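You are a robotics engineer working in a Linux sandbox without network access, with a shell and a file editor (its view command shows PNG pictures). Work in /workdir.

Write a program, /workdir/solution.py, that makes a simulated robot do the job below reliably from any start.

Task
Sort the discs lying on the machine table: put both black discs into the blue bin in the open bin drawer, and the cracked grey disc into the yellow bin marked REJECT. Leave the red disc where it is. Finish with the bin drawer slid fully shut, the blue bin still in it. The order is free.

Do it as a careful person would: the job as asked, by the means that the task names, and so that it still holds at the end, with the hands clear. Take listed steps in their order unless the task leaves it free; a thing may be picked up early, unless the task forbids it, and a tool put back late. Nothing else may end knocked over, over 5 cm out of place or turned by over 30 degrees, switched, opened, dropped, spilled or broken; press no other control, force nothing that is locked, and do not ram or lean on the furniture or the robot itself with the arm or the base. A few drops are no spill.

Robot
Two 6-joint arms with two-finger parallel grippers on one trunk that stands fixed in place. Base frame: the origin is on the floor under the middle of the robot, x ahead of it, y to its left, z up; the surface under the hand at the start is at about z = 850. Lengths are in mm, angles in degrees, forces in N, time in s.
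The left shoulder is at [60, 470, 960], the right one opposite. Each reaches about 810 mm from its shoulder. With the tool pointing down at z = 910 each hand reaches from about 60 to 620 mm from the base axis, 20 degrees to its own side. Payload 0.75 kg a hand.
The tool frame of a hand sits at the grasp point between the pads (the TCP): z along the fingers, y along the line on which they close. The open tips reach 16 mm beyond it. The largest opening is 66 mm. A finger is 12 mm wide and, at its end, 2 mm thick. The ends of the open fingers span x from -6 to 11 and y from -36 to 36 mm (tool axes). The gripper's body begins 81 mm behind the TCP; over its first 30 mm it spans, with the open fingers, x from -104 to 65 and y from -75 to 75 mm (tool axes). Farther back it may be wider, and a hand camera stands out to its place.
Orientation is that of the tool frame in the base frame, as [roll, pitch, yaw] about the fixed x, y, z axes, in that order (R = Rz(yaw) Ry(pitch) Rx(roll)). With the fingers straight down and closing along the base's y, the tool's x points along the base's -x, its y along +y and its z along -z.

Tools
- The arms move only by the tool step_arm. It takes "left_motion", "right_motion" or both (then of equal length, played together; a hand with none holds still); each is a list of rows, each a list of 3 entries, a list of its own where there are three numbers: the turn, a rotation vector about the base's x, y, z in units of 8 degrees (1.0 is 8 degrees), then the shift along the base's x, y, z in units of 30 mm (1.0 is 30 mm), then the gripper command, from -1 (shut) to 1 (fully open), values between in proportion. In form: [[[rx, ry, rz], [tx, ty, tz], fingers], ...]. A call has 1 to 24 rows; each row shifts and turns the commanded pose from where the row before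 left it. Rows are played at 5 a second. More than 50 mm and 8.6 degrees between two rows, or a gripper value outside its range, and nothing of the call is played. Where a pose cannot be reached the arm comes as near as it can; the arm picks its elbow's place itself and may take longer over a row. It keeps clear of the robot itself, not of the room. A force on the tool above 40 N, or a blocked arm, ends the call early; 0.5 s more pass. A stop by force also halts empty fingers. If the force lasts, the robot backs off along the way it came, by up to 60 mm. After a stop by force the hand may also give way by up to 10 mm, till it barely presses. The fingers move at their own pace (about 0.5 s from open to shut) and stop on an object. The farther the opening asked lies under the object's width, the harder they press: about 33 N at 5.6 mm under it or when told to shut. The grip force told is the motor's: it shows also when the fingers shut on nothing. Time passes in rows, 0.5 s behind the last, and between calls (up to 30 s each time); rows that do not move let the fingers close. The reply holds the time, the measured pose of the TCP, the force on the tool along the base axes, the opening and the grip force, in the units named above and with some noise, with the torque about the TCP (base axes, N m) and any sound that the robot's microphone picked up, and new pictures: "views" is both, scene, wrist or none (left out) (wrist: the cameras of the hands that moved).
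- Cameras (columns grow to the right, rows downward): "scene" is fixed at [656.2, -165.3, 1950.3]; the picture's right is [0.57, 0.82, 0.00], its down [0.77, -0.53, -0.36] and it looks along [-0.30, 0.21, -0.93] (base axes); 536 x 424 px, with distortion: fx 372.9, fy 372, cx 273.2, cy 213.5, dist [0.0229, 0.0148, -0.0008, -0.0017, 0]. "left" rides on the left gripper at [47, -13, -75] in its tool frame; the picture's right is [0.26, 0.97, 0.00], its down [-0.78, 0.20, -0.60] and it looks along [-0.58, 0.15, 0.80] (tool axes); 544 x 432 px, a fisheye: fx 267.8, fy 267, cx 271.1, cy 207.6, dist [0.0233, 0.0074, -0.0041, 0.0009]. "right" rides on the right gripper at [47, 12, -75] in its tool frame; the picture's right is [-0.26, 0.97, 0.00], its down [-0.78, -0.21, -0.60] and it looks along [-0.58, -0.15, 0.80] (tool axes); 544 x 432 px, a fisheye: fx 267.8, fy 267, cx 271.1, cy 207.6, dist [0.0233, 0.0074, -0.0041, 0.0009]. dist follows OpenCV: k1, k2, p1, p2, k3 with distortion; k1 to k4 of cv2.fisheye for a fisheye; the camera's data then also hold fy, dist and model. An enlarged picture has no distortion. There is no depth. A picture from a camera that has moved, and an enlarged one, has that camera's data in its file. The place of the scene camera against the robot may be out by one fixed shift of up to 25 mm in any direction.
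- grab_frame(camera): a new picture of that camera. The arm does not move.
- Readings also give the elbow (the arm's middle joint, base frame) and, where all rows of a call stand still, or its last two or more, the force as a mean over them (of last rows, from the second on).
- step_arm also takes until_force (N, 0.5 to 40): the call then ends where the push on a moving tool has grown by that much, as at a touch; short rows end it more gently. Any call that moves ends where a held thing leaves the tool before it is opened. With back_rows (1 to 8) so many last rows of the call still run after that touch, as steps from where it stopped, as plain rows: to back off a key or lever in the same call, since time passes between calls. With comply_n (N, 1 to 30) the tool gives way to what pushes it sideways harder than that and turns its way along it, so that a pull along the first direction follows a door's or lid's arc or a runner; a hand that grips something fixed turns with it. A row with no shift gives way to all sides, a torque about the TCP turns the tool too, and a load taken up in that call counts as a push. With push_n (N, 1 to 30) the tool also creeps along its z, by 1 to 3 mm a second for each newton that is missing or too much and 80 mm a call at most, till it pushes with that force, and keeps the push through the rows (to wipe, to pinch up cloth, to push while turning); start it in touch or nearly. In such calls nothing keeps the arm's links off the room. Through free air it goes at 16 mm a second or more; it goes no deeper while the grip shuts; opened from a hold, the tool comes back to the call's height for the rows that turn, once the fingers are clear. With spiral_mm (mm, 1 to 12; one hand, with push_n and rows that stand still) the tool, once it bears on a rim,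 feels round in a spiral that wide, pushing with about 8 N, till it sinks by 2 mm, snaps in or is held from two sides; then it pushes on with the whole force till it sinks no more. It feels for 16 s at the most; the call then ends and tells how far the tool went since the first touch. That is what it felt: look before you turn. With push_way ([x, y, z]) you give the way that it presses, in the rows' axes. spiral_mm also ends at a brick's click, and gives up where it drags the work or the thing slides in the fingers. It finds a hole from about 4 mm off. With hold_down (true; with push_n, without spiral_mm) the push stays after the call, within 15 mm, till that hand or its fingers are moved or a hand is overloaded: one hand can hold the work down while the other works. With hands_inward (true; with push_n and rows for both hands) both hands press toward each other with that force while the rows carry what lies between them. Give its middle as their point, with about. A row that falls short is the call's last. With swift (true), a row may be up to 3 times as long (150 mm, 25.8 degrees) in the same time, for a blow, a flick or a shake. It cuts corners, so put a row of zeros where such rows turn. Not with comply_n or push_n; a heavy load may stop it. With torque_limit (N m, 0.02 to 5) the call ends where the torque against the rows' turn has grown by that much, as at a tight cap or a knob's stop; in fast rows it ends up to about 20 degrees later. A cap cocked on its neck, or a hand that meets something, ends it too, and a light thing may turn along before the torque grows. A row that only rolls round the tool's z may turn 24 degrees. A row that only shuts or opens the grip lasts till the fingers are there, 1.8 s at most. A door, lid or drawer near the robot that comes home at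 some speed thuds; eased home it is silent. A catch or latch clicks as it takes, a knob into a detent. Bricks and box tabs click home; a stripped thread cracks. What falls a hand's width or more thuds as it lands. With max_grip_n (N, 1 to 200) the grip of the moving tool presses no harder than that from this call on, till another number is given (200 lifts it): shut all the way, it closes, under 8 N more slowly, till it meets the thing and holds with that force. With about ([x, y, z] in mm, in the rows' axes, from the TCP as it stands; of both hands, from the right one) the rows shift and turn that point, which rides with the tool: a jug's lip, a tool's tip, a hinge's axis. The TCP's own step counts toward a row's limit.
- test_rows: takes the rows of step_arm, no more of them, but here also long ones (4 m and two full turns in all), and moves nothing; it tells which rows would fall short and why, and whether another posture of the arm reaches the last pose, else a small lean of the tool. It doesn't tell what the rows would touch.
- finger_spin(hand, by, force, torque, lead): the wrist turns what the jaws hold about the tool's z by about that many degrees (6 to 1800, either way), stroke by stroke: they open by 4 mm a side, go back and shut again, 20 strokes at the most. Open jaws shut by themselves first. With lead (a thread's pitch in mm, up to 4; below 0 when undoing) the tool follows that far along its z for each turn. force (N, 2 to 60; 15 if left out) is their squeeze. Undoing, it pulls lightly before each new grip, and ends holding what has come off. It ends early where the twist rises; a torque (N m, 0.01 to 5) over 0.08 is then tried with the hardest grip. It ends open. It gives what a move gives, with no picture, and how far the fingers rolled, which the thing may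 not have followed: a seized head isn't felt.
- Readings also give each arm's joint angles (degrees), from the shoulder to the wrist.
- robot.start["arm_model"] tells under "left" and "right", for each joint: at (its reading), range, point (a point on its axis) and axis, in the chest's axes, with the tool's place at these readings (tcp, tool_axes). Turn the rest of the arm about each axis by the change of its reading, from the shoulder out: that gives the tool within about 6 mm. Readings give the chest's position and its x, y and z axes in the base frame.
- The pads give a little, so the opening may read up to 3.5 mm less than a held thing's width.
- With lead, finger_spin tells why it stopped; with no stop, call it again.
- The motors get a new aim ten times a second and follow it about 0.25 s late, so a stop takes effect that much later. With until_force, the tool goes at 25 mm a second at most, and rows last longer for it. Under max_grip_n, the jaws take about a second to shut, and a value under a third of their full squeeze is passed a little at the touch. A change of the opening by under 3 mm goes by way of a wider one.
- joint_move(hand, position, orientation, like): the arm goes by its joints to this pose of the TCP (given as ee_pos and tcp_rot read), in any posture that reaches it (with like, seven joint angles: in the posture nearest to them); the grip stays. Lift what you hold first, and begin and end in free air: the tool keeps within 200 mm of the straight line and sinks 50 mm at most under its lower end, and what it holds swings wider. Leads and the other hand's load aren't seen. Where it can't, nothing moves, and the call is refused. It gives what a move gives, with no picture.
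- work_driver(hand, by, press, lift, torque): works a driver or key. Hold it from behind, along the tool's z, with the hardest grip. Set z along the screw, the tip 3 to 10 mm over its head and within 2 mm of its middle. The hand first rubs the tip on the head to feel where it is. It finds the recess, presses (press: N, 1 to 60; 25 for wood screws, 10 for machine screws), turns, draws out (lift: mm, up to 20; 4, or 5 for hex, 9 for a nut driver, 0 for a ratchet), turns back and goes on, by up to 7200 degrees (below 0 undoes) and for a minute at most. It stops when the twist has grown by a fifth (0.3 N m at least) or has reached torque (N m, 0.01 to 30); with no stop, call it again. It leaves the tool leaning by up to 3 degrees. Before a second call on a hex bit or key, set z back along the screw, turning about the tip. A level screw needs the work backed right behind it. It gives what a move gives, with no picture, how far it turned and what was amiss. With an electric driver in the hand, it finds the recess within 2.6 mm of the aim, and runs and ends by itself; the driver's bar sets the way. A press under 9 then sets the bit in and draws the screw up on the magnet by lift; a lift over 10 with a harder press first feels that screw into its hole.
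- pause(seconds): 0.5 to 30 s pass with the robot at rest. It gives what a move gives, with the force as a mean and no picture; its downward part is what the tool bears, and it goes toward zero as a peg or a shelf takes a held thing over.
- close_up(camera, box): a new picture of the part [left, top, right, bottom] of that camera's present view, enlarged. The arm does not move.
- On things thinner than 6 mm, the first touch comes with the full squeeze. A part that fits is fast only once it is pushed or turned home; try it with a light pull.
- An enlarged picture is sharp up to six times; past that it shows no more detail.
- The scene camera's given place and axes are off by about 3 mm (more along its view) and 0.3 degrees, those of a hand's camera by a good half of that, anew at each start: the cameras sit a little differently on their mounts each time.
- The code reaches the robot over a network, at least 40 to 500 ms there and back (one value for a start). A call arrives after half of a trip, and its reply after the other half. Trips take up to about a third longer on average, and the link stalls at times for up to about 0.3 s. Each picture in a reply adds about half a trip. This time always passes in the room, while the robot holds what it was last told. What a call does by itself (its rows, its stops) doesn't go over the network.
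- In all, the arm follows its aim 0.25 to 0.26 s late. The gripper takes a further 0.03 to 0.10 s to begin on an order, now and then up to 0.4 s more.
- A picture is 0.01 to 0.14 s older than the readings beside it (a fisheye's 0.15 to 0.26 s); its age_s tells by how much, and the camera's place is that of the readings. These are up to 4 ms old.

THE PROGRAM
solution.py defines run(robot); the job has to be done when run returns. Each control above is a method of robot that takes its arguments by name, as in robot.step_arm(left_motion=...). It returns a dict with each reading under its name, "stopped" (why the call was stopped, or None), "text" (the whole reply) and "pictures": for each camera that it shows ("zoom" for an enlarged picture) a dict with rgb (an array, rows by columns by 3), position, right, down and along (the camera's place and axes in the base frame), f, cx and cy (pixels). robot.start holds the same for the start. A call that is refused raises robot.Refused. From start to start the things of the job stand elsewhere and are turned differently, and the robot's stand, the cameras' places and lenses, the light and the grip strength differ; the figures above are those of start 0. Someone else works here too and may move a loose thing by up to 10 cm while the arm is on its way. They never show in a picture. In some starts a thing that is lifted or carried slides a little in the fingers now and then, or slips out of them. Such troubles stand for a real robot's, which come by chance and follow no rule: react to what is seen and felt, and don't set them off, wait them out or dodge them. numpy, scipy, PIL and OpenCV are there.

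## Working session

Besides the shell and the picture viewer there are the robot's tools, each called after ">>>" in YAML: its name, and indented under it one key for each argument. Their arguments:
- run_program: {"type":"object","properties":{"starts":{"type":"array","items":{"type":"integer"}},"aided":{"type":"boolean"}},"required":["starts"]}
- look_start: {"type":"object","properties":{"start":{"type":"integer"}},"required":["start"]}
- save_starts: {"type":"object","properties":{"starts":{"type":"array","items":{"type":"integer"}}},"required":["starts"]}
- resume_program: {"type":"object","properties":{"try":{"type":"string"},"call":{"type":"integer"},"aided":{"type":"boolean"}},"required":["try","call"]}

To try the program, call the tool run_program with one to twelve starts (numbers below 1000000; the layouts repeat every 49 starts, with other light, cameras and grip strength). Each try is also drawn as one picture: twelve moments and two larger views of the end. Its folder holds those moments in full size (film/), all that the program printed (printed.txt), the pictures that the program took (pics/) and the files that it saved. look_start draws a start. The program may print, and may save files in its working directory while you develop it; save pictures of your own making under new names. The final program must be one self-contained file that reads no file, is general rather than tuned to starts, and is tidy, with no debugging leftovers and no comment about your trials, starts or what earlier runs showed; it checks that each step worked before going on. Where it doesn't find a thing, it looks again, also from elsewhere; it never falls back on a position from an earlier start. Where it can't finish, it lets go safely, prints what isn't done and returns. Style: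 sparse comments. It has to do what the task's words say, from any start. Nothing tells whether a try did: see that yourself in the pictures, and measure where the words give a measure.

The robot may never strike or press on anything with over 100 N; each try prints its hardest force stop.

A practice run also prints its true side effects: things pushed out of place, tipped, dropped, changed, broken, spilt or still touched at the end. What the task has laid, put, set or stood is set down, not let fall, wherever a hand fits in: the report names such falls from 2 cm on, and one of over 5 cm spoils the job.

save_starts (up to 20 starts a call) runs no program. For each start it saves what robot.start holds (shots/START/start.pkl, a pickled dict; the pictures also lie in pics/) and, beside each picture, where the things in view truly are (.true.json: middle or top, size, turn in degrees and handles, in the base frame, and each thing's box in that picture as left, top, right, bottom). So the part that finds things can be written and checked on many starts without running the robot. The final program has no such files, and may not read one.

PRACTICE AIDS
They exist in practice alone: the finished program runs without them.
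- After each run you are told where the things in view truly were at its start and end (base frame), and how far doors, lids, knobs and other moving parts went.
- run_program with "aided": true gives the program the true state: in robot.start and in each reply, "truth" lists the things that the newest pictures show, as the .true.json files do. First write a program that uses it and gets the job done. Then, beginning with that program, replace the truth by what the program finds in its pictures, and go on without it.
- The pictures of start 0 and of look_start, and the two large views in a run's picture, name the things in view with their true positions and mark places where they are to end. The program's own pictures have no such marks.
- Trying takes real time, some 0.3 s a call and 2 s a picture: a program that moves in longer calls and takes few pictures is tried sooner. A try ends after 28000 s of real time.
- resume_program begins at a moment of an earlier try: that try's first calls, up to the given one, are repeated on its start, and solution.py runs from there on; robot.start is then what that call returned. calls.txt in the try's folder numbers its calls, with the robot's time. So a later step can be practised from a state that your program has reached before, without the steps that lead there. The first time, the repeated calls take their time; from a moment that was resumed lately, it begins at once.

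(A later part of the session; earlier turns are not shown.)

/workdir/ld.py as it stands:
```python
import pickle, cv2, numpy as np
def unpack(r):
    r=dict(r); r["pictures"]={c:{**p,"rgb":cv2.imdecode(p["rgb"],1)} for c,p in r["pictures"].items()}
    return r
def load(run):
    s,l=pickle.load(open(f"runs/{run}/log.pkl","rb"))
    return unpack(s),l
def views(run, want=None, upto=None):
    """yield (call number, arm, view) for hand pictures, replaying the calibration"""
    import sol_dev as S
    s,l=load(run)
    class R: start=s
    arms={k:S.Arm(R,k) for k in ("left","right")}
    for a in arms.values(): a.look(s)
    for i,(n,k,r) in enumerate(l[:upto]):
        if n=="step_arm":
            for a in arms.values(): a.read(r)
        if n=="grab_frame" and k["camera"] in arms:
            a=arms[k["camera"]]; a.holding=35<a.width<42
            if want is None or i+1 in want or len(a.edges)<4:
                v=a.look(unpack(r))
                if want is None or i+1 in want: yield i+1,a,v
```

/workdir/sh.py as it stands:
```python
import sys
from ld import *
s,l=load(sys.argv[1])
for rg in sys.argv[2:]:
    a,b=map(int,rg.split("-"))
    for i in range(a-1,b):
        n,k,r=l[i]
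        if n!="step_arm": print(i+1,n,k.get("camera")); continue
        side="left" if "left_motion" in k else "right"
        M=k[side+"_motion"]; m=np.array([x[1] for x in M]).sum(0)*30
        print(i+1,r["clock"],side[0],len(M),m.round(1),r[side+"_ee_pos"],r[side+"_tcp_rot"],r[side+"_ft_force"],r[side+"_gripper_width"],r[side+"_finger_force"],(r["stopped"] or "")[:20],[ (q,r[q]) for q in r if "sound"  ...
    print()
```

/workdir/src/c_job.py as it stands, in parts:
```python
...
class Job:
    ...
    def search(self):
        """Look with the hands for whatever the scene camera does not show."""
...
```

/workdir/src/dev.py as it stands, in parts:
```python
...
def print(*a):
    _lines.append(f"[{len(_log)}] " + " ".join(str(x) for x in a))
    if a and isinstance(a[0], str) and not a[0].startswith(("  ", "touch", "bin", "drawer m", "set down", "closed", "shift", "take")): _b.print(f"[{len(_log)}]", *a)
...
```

```bash
cd /workdir && grep -E "survey|take|touch|closed|^\S+ bin |stepped|covered|STOP|SHORT|Look|route" runs/019_start77/dev.txt | cut -c1-250; python3 sh.py 019_start77 170-179; grep -E "take|touch|closed|stepped|covered|STOP|SHORT|Look|route" runs/019_start83/dev.txt | cut -c1-200
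```

```text
[20]   survey [495. 183. 886.] {'blue': Bin([653.5 319.2 862. ] 0.1 m0.87), 'yellow': Bin([ 455.2 -412.4  850. ] -142.7 m0.97)} [red([358. 214. 855.] 0.93 s0.78), black([309.  20. 855.] 0.91 s0.25), black([342. -42. 855.] 0.90 s0.26), grey([ 314. -36
[26]   survey [501. 199. 886.] {'blue': Bin([659.  334.7 862. ] 0.1 m0.87), 'yellow': Bin([ 460.6 -398.   850. ] -142.6 m0.97)} [red([363. 229. 855.] 0.93 s0.79), black([315.  35. 855.] 0.91 s0.26), black([347. -27. 855.] 0.89 s0.26), grey([ 319. -34
[26] take right grey [ 319. -346.] direct
[30] bin yellow Bin([ 458.1 -404.7  848.2] -140.9 m0.99) was Bin([ 460.6 -398.   850. ] -142.6 m0.97)
[39] bin yellow Bin([ 472.9 -380.7  856.8] 35.4 m0.23) was Bin([ 458.1 -404.7  848.2] -140.9 m0.99)
[45] bin yellow Bin([ 469.9 -333.5  849.2] -140.2 m1.00) was Bin([ 469.9 -329.2  850. ] -140.9 m0.98)
[71] touch miss [-0.3  2.  -1. ] tilt [-0.1 -0.4 -0.7] foot [ 321.  -348.9  849. ] lag [ -0.9  -0.1 -12.6]
[72] STOP stopped in row 1 (right hand): the force on the tool passed its limit at 40 N (the readings are from after the stop); the commanded pose is now the me
[73] closed 39.2
[74]   route 8 [ 321.23 -346.45  850.4 ] [ 356.9  -287.43  874.  ]
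[82]   stepped True [ -0.77   2.24 -32.65] 36.652244067910715 [ 0.9  -0.33 -0.4 ] [-0.97  0.03 -4.85]
[91]   covered 1647
[98]   survey [501. 199. 886.] {'blue': Bin([659.1 334.7 862. ] 0.1 m0.87), 'yellow': Bin([ 469.  -328.2  850. ] -140.5 m0.98)} [red([363. 229. 855.] 0.93 s0.79), black([315.  35. 855.] 0.91 s0.26), black([347. -27. 855.] 0.89 s0.26)]
[98] take left black [315.  35.] direct
[102] bin blue Bin([663.3 337.2 864.2] -0.4 m0.99) was Bin([659.1 334.7 862. ] 0.1 m0.87)
[127] touch miss [ 0.5 -0.6 -2.3] tilt [-0.   0.2  0.6] foot [315.2  37.  848.5] lag [ 1.3 -1.9 -7.4]
[128] closed 38.8
[129]   route 16 [314.5   36.21 850.7 ] [491.62 338.84 874.  ]
[139]   stepped True [  1.36   1.61 -32.42] 42.117135668099195 [-0.3  -0.04 -0.  ] [ 1.33 -3.11 -2.8 ]
[148]   covered 1186
[156]   survey [501. 199. 886.] {'blue': Bin([656.3 335.8 862. ] -0.0 m0.99), 'yellow': Bin([ 469.  -328.2  850. ] -140.4 m0.98)} [red([363. 229. 855.] 0.93 s0.79), black([347. -27. 855.] 0.89 s0.26)]
[156] take left black [347. -27.] direct
[160] bin blue Bin([658.  338.3 864.2] 0.5 m1.00) was Bin([656.3 335.8 862. ] -0.0 m0.99)
[169] bin blue Bin([658.  338.3 863.5] -0.0 m1.00) was Bin([658.  338.3 864.2] 0.5 m1.00)
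[177] STOP stopped in row 1 (left hand): the force on the tool passed its limit at 40 N (the readings are from after the stop); the commanded pose is now the mea
[177] Looking again: the left arm was stopped on its way
[187]   survey [501. 199. 886.] {'blue': Bin([656.3 335.8 862. ] -0.0 m0.99), 'yellow': Bin([ 469.  -328.2  850. ] -140.5 m0.98)} [red([363. 229. 855.] 0.93 s0.79), black([347. -27. 855.] 0.89 s0.26)]
[187] take left black [347. -27.] direct
[191] bin blue Bin([658.  338.3 864.2] 0.5 m1.00) was Bin([656.3 335.8 862. ] -0.0 m0.99)
[216] touch miss [-0.6  1.7 -3.8] tilt [ 0.3 -0.3 -0.2] foot [349.  -25.4 848.8] lag [-0.8 -2.  21. ]
[217] closed 38.8
[218]   route 18 [350.36 -23.88 853.33] [485.62 343.51 874.  ]
[226]   stepped True [ -1.89  -2.34 -26.56] 39.79042409767089 [0.15 0.07 0.12] [-1.05  1.02  4.85]
[235]   covered 1502
[243]   survey [501. 199. 886.] {'blue': Bin([656.3 335.8 862. ] -0.0 m0.99), 'yellow': Bin([ 469.  -328.2  850. ] -140.5 m0.98)} [red([363. 229. 855.] 0.93 s0.79)]
[249]   survey [501. 199. 886.] {'blue': Bin([656.3 335.8 862. ] -0.0 m0.99), 'yellow': Bin([ 469.  -328.2  850. ] -140.5 m0.98)} [red([363. 229. 855.] 0.93 s0.79)]
[281]   survey [670. 199. 886.] {'blue': Bin([825.7 335.8 862. ] 0.1 m0.97), 'yellow': Bin([ 469.  -328.2  850. ] -140.5 m0.98)} [red([363. 229. 855.] 0.93 s0.79)]
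170 345.1 l 2 [ 10.8  -4.4 -14.6] [637.4, 348.0, 985.1] [169.2, 4.4, 87.2] [37.9, -6.4, 8.2] 45.0 0.1  []
171 346.8 l 2 [  4.5  -1.5 -15.1] [641.2, 348.0, 966.8] [168.7, 4.2, 87.3] [23.5, -4.4, 7.3] 45.0 0.1  []
172 348.3 l 4 [  4.3  -2.3 -14.4] [645.9, 346.6, 963.7] [167.3, 4.3, 87.0] [3.5, 0.1, 4.8] 45.0 0.0  []
173 350.2 l 6 [  2.5  -1.5 -25. ] [647.5, 344.9, 938.0] [168.1, 4.2, 87.1] [-23.0, 4.7, -2.3] 45.0 0.0  []
174 351.6 l 3 [  3.1  -0.3 -10. ] [649.1, 344.4, 928.2] [168.5, 4.1, 87.2] [-16.4, 3.8, 0.6] 45.0 0.1  []
175 352.7 l 2 [ 3.3 -0.2 -9. ] [651.7, 344.1, 919.8] [168.5, 4.1, 87.5] [-22.3, 4.8, -1.9] 45.0 0.0  []
176 354.2 l 4 [-20.4   8.   67.6] [633.7, 348.9, 985.5] [172.0, 4.5, 87.4] [-32.0, 5.9, -8.7] 45.0 0.1  []
177 355.7 l 1 [ 1.1 -1.2 15.2] [636.7, 350.0, 979.7] [171.3, 3.7, 87.2] [0.4, -0.6, -0.2] 45.0 0.0 stopped in row 1 (le []
178 356.9 l 2 [-11.7   2.5  21.1] [629.0, 351.4, 984.2] [172.5, 3.5, 87.3] [30.4, -5.8, 2.9] 45.0 0.0  []
179 357.8 l 1 [-4.   1.1 16.6] [624.7, 352.2, 1000.1] [171.8, 3.6, 87.2] [36.1, -7.5, 7.6] 45.0 0.0  []

[26] take right grey [437. -55.] direct
[59] touch miss [-0.8  0.9 -2.4] tilt [-0.4 -1.3  0.1] foot [437.4 -61.3 846.7] lag [ 2.8  2.6 14. ]
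[60] closed 38.6
[61]   route 7 [437.66 -60.24 849.2 ] [ 405.98 -207.99  874.  ]
[70]   stepped True [  0.63   2.61 -36.75] 40.75017305044048 [-0.25 -0.09  0.09] [ 3.12 -1.61 -2.45]
[79]   covered 1264
[86] take left black [369. 157.] direct
[122] touch miss [ 0.9 -0.3 -4. ] tilt [-0.   0.1  0.2] foot [370.1 153.9 846.5] lag [ 2.  -0.7 -7.5]
[123] closed 39.1
[124]   route 11 [369.39 154.12 850.6 ] [493.22 339.65 874.  ]
[133]   stepped True [ -2.47   4.14 -33.27] 44.0114445571603 [-0.81 -0.47  0.07] [ 1.91  0.58 -1.07]
[141]   covered 1203
[149] take left black [466. 199.] direct
[211] touch miss [-0.5 -0.9 -4.3] tilt [ 0.1 -0.2  0.5] foot [467.7 196.3 845.8] lag [ 1.8  0.4 -5.3]
[212] closed 38.7
[213]   route 22 [467.53 195.98 850.4 ] [296.   0. 874.]
[241] take left black [296.   4.] direct
[286] touch miss [-0.8 -0.2 -4.5] tilt [ 0.1 -0.3 -0.1] foot [296.6  -0.9 846.5] lag [  2.    0.2 -10.1]
[287] closed 38.9
[288]   route 18 [297.88  -1.58 851.1 ] [493.68 338.92 874.  ]
[298]   stepped True [ -1.07   0.9  -28.4 ] 42.20696960338341 [-0.01 -0.49 -0.11] [ 3.23  1.98 -4.06]
[307]   covered 1510
[342] STOP stopped in row 1 (left hand): the force on the tool passed its limit at 40 N (the readings are from after the stop); the commanded pose is now the mea
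```

```bash
cd /workdir && awk -F'[][]' '$2>=86 && $2<=112 || $2>=149 && $2<=200 || $2>=241 && $2<=275' runs/019_start83/dev.txt | grep -v -E "moved|spot|survey" | cut -c1-200
```

```text
[86]   choices [(9, 'left', 'black', array([369., 157.]), array([ 0.,  0., -1.]), 64.0, True), (12, 'left', 'black', array([466., 199.]), array([ 0.,  0., -1.]), 64.0, True), (93, 'right', 'black', ar
[86] take left black [369. 157.] direct
[90] bin blue Bin([661.9 338.  859.5] -0.5 m0.93) was Bin([654.6 339.7 862. ] 0.7 m0.85)
[90] set down 9.4022845313071 [ 9.    0.   10.68] [ 0.25 -0.06 -0.97] [ 0.02  1.   -0.05]
[91]   lower 75 [ 0.2 -4.9 23.3] [2.4 0.3 0.3] [ 1.4 -2.  26.6]
[92]   lower 34 [-0.7 -0.6  0.4] [ 0.1  0.1 -0.1] [ 1.9 -1.3 27.1]
[93]   lower 20 [ -1.    3.3 -13.4] [-1.3 -0.1 -0.1] [ 2.5 -1.  13.4]
[98] bin blue Bin([661.9 338.  859.5] 0.0 m0.95) was Bin([661.9 338.  859.5] -0.5 m0.93)
[98] set down 9.40249655326307 [ 9.  -0.  10.7] [ 0.25 -0.06 -0.97] [ 0.01  1.   -0.06]
[99]   lower 75 [ 2.  -4.6 16.6] [1.6 0.3 0.2] [ 0.6 -0.5 18.8]
[100]   lower 34 [ -0.6   1.7 -10.9] [-0.8 -0.2 -0.1] [ 2.  -0.6  7.9]
[101]   lower 20 [-0.1  1.4 -9.1] [-1.1 -0.2 -0.1] [ 3.2 -1.  -1.1]
[102]   lower 9 [ 0.6 -2.4  4. ] [ 0.5  0.2 -0.1] [ 4.4 -1.3  3.3]
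[103]   lower 0 [ 0.3 -0.5 -0.6] [ 0.4  0.2 -0.1] [ 4.9 -1.6  2.9]
[103]   step over [493.22 339.65 874.  ] [[493.215470986455, 339.6522930729941, 966.5], [645.6799608778291, 343.49957581845473, 966.5]] [663.22 339.65 899.5 ]
[149]   choices [(11, 'left', 'black', array([466., 199.]), array([ 0.,  0., -1.]), 64.0, True)]
[149] take left black [466. 199.] direct
[153] bin blue Bin([655.3 337.7 860.2] -0.4 m0.98) was Bin([652.8 340.2 862. ] 0.8 m0.98)
[153] set down 10.408133394695376 [ 3.   0.  14.2] [ 0.2  -0.05 -0.98] [ 0.01  1.   -0.04]
[154]   lower 100 [ 0.6 -7.9 26.4] [3.3 0.3 0.4] [ 0.3 -0.3 26.1]
[155]   lower 52 [ 0.2 -1.  -0.6] [-0.2  0.2  0. ] [ 1.4 -0.5 25.7]
[156]   lower 34 [-0.7  1.  -8.6] [-1.1 -0.   0.1] [ 2.5 -0.1 17.2]
[157]   lower 20 [ -1.1   3.2 -16.3] [-1.6 -0.2  0.2] [3.2 0.2 0.6]
[161] bin blue Bin([655.3 337.7 860.2] -0.2 m0.99) was Bin([655.3 337.7 860.2] -0.4 m0.98)
[161] set down 10.40498266679958 [ 3.   0.  14.2] [ 0.2  -0.05 -0.98] [ 0.01  1.   -0.04]
[162]   lower 75 [ 2.4 -7.7 24.9] [3.  0.6 0.1] [ 1.4  1.7 25.9]
[163]   lower 34 [ 1.5 -1.  -0. ] [-0.  -0.   0.2] [ 2.4  0.3 26.2]
[164]   lower 20 [  0.2   2.5 -10.8] [-1.2 -0.2  0.2] [ 2.4 -0.5 15.1]
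[165]   lower 9 [ -2.    3.9 -14.8] [-1.5 -0.4 -0.2] [ 2.   0.7 -0.2]
[170] bin blue Bin([656.1 337.7 860.2] -0.2 m0.99) was Bin([655.3 337.7 860.2] -0.2 m0.99)
[170] set down 10.40525859734598 [ 3.   0.  14.2] [ 0.2  -0.05 -0.98] [ 0.01  1.   -0.04]
[171]   lower 75 [ 1.6 -4.7 18.6] [ 2.   0.5 -0.1] [ 1.8  1.2 21.5]
[172]   lower 34 [ 0.  -0.8  3. ] [0.2 0.2 0. ] [ 2.   1.4 24.6]
[173]   lower 20 [-0.2  0.2 -3.3] [-0.4  0.1  0.1] [ 2.6  1.5 21.3]
[174]   lower 9 [ -0.5   2.5 -12.1] [-1.1 -0.3 -0. ] [2.9 1.3 9. ]
[179] bin blue Bin([656.1 337.7 860.2] -0.2 m0.98) was Bin([656.1 337.7 860.2] -0.2 m0.99)
[179] set down 10.40525859734598 [ 3.   0.  14.2] [ 0.2  -0.05 -0.98] [ 0.01  1.   -0.04]
[180]   lower 75 [ 1.2 -1.9  9.9] [ 1.2  0.2 -0.1] [ 0.7  0.3 11.9]
[181]   lower 52 [ 0.7 -3.8 12.9] [1.1 0.3 0. ] [ 1.5  0.2 25.3]
[182]   lower 20 [-0.7 -0.4 -7. ] [-0.4  0.1  0.2] [ 3.4  0.6 18.5]
[183]   lower 9 [ -1.7   3.1 -11.9] [-1.5 -0.3  0.1] [3.2 1.8 6.3]
[188] bin blue Bin([656.1 337.  860.2] -0.7 m0.99) was Bin([656.1 337.7 860.2] -0.2 m0.98)
[188] set down 10.613417532180229 [ 3.   4.  14.2] [ 0.2  -0.05 -0.98] [ 0.02  1.   -0.04]
[189]   lower 75 [ 0.7 -1.7  4.7] [ 1.1  0.2 -0.3] [1.9 1.1 6.8]
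[190]   lower 52 [ 1.2 -2.7 12.5] [0.9 0.1 0.1] [ 1.8  0.5 19.6]
[191]   lower 20 [-0.2  1.5 -8.3] [-0.7 -0.1  0.2] [ 2.2  0.4 11.2]
[192]   lower 9 [ -0.5   2.8 -11.6] [-1.4 -0.2  0.2] [ 2.2  0.3 -0.6]
[241]   choices [(8, 'left', 'black', array([296.,   4.]), array([ 0.,  0., -1.]), 64.0, True), (65, 'right', 'black', array([296.,   4.]), array([ 0.,  0., -1.]), 64.0, False)]
[241] take left black [296.   4.] direct
[245] bin blue Bin([654.5 337.7 859.5] 0.1 m0.98) was Bin([652.8 340.2 862. ] 0.8 m0.98)
[245] set down 10.396851474048775 [ 3.   -0.   13.85] [ 0.18 -0.11 -0.98] [ 0.01  0.99 -0.11]
[246]   lower 100 [ 1.9 -5.3 24.2] [ 2.6  0.3 -0.2] [-0.1 -0.3 24.8]
[247]   lower 52 [-0.3 -1.3 -0.5] [-0.1 -0.2  0.2] [ 1.4 -0.1 24.5]
[248]   lower 34 [-0.9  0.9 -8. ] [-1.  -0.3  0.1] [ 2.2 -0.2 16.5]
[249]   lower 20 [ -2.3   3.8 -18.9] [-2.   0.   0.4] [ 2.3 -0.  -2.8]
[253] bin blue Bin([655.3 337.7 860.2] -0.5 m0.99) was Bin([654.5 337.7 859.5] 0.1 m0.98)
[253] set down 10.409682312862008 [ 3.  -0.  14.2] [ 0.2  -0.05 -0.98] [ 0.01  1.   -0.04]
[254]   lower 75 [ 2.8 -5.1 21.5] [ 2.5  0.2 -0. ] [ 1.6  0.4 20.9]
[255]   lower 34 [ 0.2 -2.2  2.6] [-0.2  0.1  0.2] [ 3.3  0.3 24. ]
[256]   lower 20 [ -0.4   1.6 -15.6] [-1.1  0.1 -0.1] [5.3 0.  8.4]
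[260] bin blue Bin([656.  337.7 860.2] 0.1 m0.99) was Bin([655.3 337.7 860.2] -0.5 m0.99)
[260] set down 10.400472458861174 [ 3.  -0.  14.2] [ 0.2  -0.05 -0.98] [ 0.    1.   -0.05]
[261]   lower 75 [-0.2 -5.5 17.3] [2.  0.  0.3] [ 3.3  2.6 18. ]
[262]   lower 34 [ 2.2  0.2 -0.8] [-0.1  0.4 -0.1] [ 3.4  0.5 17.3]
[263]   lower 20 [  0.9   2.4 -10.7] [-0.9  0.  -0.2] [ 3.4 -0.9  6.4]
[264]   lower 9 [-1.4  1.5 -8.3] [-0.8 -0.2 -0.1] [ 3.9  0.1 -2. ]
[265]   lower 0 [-1.   0.2  0.2] [-0.1 -0.1  0.3] [ 3.7  1.1 -1.9]
[265]   step over [493.68 338.92 874.  ] [[493.68427392297406, 338.9192092024174, 967.25], [639.7813268093121, 342.005046517335, 967.25]] [653.68 338.92 900.25]
```

```bash
cd /workdir && cat > t19.py <<'E'
import re,glob,sys,numpy as np
num=lambda t: np.array([float(x) for x in re.findall(r"-?\d+\.?\d*",t)])
for f in sorted(glob.glob(sys.argv[1])):
    seqs=[];cur=None;prev=""
    for line in open(f):
        m=re.search(r"lower (\d+) \[(.*?)\] \[.*?\] \[(.*?)\]",line)
        if m:
            if cur is None: cur=["L" if "stepped" in prev else "r"]; seqs.append(cur)
            cur.append((int(m[1]),num(m[2])[2],num(m[3])[2]))
        else: cur=None
        prev=line
    out=[]
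    for s in seqs:
        h,e,lag=s[-1]
        if h or abs(e)>5: out.append("%s h%d e%.0f lag%.0f"%(s[0],h,e,lag))
    print(f[5:16],len(seqs),out)
E
python3 t19.py "runs/01[2-9]*/dev.txt" | grep -v '\[\]'
```

```text
012_start10 7 ['r h9 e-12 lag5']
012_start18 7 ['r h20 e-13 lag10']
012_start20 8 ['r h20 e-17 lag-0', 'r h20 e-15 lag2']
013_start25 7 ['r h20 e-13 lag1']
013_start28 8 ['r h20 e-18 lag3', 'r h20 e-14 lag4']
013_start31 7 ['r h20 e-16 lag2']
014_start49 7 ['r h20 e-12 lag8']
014_start51 7 ['r h20 e-15 lag0']
014_start52 7 ['r h20 e-12 lag10']
014_start57 13 ['r h20 e-17 lag-2', 'r h20 e-12 lag-2', 'r h20 e-14 lag12', 'r h20 e-14 lag6', 'r h20 e-13 lag-3', 'r h20 e-12 lag8']
014_start58 8 ['r h20 e-12 lag6']
014_start59 6 ['r h0 e-11 lag2']
014_start60 7 ['r h9 e-12 lag2']
016_start51 8 ['r h20 e-15 lag4']
017_start51 4 ['L h0 e-5 lag-4']
018_start62 8 ['r h0 e-16 lag-4', 'r h0 e-8 lag3', 'r h20 e-13 lag11', 'L h0 e-5 lag-0']
018_start67 6 ['r h0 e-10 lag-0']
018_start68 7 ['r h20 e-13 lag11']
018_start69 6 ['r h0 e-6 lag-2']
018_start70 7 ['r h20 e-14 lag13']
018_start72 6 ['r h0 e-10 lag2']
019_start74 8 ['r h20 e-18 lag7']
019_start75 7 ['L h0 e-7 lag-1']
019_start76 8 ['r h0 e7 lag12', 'L h0 e-5 lag-2', 'r h0 e-12 lag-4']
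019_start77 9 ['r h20 e-16 lag-26', 'r h9 e-14 lag-0']
019_start80 6 ['L h0 e8 lag3']
019_start83 14 ['r h20 e-13 lag13', 'r h20 e-16 lag1', 'r h9 e-15 lag-0', 'r h9 e-12 lag9', 'r h9 e-12 lag6', 'r h9 e-12 lag-1', 'r h20 e-19 lag-3', 'r h20 e-16 lag8']
019_start98 7 ['r h9 e-14 lag3']
```

```bash
cd /workdir && awk -F'[][]' '$2>=156 && $2<=176' runs/019_start77/dev.txt | grep -v -E "moved|spot|survey" | cut -c1-200; python3 sh.py 019_start77 157-168; awk -F'[][]' '$2>=30 && $2<=52' runs/019_start77/dev.txt | grep -v -E "moved|spot|survey" | cut -c1-200;  python3 sh.py 019_start77 30-39
```

```text
[156]   choices [(10, 'left', 'black', array([347., -27.]), array([ 0.05, -0.03, -1.  ]), 64.0, True), (65, 'right', 'black', array([347., -27.]), array([ 0.,  0., -1.]), 64.0, False)]
[156] take left black [347. -27.] direct
[160] bin blue Bin([658.  338.3 864.2] 0.5 m1.00) was Bin([656.3 335.8 862. ] -0.0 m0.99)
[160] set down 10.868347586645598 [ 3.   4.  14.2] [ 0.2  -0.04 -0.98] [-0.    1.   -0.05]
[161]   lower 75 [-2.7 -4.  15.6] [1.7 0.  0.5] [ 1.3  0.5 15. ]
[162]   lower 52 [ 0.1 -1.7  7. ] [0.8 0.3 0.3] [ 1.3  0.9 22.1]
[163]   lower 34 [ 1.6 -0.2  0.7] [-0.1  0.   0.2] [ 1.4 -0.7 22.9]
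[164]   lower 20 [ 1.4  0.4 -8.9] [-0.6 -0.1 -0.2] [ 3.  -2.5 14.3]
[165]   lower 9 [  0.5   3.6 -14.5] [-1.1 -0.3 -0.3] [ 2.8 -3.8 -0.5]
[169] bin blue Bin([658.  338.3 863.5] -0.0 m1.00) was Bin([658.  338.3 864.2] 0.5 m1.00)
[169] set down 10.82159869045574 [ 3.   4.  14.2] [ 0.2  -0.04 -0.98] [ 0.01  1.   -0.04]
[170]   lower 75 [ 0.7 -1.6  7.3] [ 1.  -0.2 -0.2] [ 0.2 -2.6 21.6]
[171]   lower 52 [ 1.6 -1.4  2.9] [ 0.5  0.  -0.1] [ 0.8 -4.1 24.8]
[172]   lower 34 [  0.3   2.9 -11. ] [-0.9 -0.2  0.2] [ 0.5 -4.9 13.5]
[173]   lower 20 [-0.2 -1.   0.5] [-0.1 -0.1  0.2] [ 1.3 -4.7 14.2]
[174]   lower 9 [-0.2 -1.5 -0.5] [0.3 0.  0.2] [ 2.8 -4.5 14. ]
[175]   lower 0 [-0.1 -0.6 -0.8] [ 0.3  0.1 -0.1] [ 3.5 -4.4 13.3]
[175]   step over [485.67 343.5  874.  ] [[485.66541279749526, 343.50328216824687, 964.5], [643.0023295109401, 346.289352495982, 964.5]] [655.67 343.5  903.5 ]
157 308.5 l 24 [ 407.8 -237.3  -74.6] [589.0, 452.0, 1033.5] [172.9, 5.9, 108.8] [-25.4, 0.1, -10.1] 45.0 0.1  []
158 310.0 l 4 [  33.6 -105.9  -12.4] [624.8, 346.6, 1020.1] [170.4, 4.5, 87.4] [-29.2, 5.2, -11.5] 45.0 0.0  []
159 311.1 l 2 [0. 0. 0.] [625.4, 346.1, 1019.9] [170.4, 4.5, 87.3] [-26.2, 6.4, -8.6] 45.0 0.2  []
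160 grab_frame left
161 323.1 l 3 [ 11.8   1.5 -26.6] [636.9, 344.2, 977.4] [169.9, 4.2, 87.1] [31.1, -7.8, 7.3] 45.0 0.0  []
162 324.1 l 1 [ 4.9  2.4 -6.6] [641.8, 346.2, 963.6] [169.0, 3.9, 87.4] [38.5, -7.8, 5.8] 45.0 0.1  []
163 325.5 l 3 [  3.7  -0.4 -10.4] [645.4, 347.3, 952.4] [168.1, 4.2, 87.6] [37.4, -7.5, 4.9] 45.0 0.2  []
164 326.9 l 3 [  2.9  -2.2 -12.9] [646.7, 347.0, 948.1] [167.6, 4.4, 88.0] [-17.6, 3.5, -8.3] 45.0 0.2  []
165 328.4 l 4 [  3.9  -2.4 -19.4] [650.8, 345.9, 943.5] [167.1, 4.6, 88.0] [-28.5, 5.7, -4.3] 45.0 0.1  []
166 330.0 l 4 [-15.8   6.7  57.6] [636.6, 349.1, 994.6] [169.7, 5.0, 87.7] [-26.3, 3.4, -10.0] 45.0 0.1  []
167 331.1 l 1 [-11.    1.   20.7] [626.2, 351.1, 1004.5] [171.9, 4.5, 87.5] [-10.2, 2.8, -9.0] 45.0 0.1  []
168 332.2 l 2 [0. 0. 0.] [626.4, 352.0, 1007.1] [171.8, 4.3, 87.5] [-5.4, 0.9, -7.1] 45.0 0.0  []

[30] bin yellow Bin([ 458.1 -404.7  848.2] -140.9 m0.99) was Bin([ 460.6 -398.   850. ] -142.6 m0.97)
[30] set down 5.401133337722367 [-3. -4.  4.] [ 0.  0. -1.] [-0.63  0.78  0.  ]
[31]   lower 75 [-1.9  4.6 -5.8] [-1.2 -0.7  0.1] [ 1.3  1.5 -8.5]
[32]   lower 52 [0.5 0.2 0.4] [-0.  -0.   0.2] [ 1.4  1.  -8.1]
[33]   lower 34 [-1.  -0.1 -2.6] [-0.1 -0.1 -0.3] [  0.9   1.8 -10.6]
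[34]   lower 20 [ -6.    3.2 -15.5] [-1.9 -1.4 -0.2] [ -4.7   4.5 -26.1]
[39] bin yellow Bin([ 472.9 -380.7  856.8] 35.4 m0.23) was Bin([ 458.1 -404.7  848.2] -140.9 m0.99)
[45] bin yellow Bin([ 469.9 -333.5  849.2] -140.2 m1.00) was Bin([ 469.9 -329.2  850. ] -140.9 m0.98)
[45] set down 5.5474677976759335 [-3. -4.  4.] [ 0.  0. -1.] [-0.64  0.77  0.  ]
[46]   lower 75 [ 0.9  3.2 -5. ] [-0.5 -0.5 -0.1] [ 1.3 -0.  -7.9]
[47]   lower 52 [-1.3  0.1 -0.8] [-0.2 -0.1 -0.1] [ 0.4  0.9 -8.6]
[48]   lower 34 [-1.  -0.5  0.2] [-0.1  0.  -0. ] [ 0.2  2.  -8.4]
[49]   lower 20 [ 1.  -0.9  0. ] [ 0.1  0.1 -0.1] [ 1.5  1.9 -8.3]
[50]   lower 9 [0.7 0.4 0.7] [ 0.1  0.1 -0.1] [ 1.5  1.1 -7.6]
[51]   lower 0 [-0.1  0.1 -0.7] [-0.1 -0.  -0. ] [ 1.4  1.1 -8.2]
[51]   step over [ 356.9  -287.43  874.  ] [[356.8954319801278, -287.4349439340023, 974.25], [469.6585464744368, -328.4773611330826, 974.25]] [ 469.66 -328.48  889.25]
30 grab_frame right
31 82.9 r 3 [  3.   -3.9 -23.5] [462.3, -398.4, 985.0] [-179.6, 0.8, 131.6] [3.1, 1.8, 6.9] 45.0 0.2  []
32 84.3 r 3 [ -4.4  -1.3 -28.7] [457.8, -399.2, 955.8] [-178.5, 0.1, 131.6] [2.9, 1.6, 7.5] 45.0 0.0  []
33 85.8 r 4 [  0.1  -0.5 -17.5] [458.4, -400.6, 940.8] [-178.6, 0.1, 132.1] [9.3, 1.4, 16.6] 44.4 0.1  []
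34 87.4 r 4 [ -0.5   0.9 -16.5] [463.5, -402.4, 939.7] [179.7, 1.5, 132.0] [8.5, -2.8, 33.4] 43.5 0.1  []
35 89.1 r 5 [ 2.2 -4.6 87.4] [457.5, -403.5, 988.3] [-178.8, 0.7, 131.9] [-1.1, -0.1, -10.1] 45.2 0.1  []
36 90.1 r 1 [-3.1  2.8  0. ] [454.9, -402.8, 995.6] [-178.0, -0.1, 131.6] [-8.7, -3.4, -9.2] 45.2 0.1  []
37 91.0 r 1 [ 0.   0.  -2.8] [455.4, -402.3, 997.0] [-178.1, -0.1, 131.7] [0.1, 0.4, 0.2] 45.2 0.1  []
38 92.2 r 2 [0. 0. 0.] [455.5, -402.2, 997.1] [-178.1, 0.0, 131.7] [-0.2, -0.3, 0.4] 45.2 0.0  []
39 grab_frame right
```

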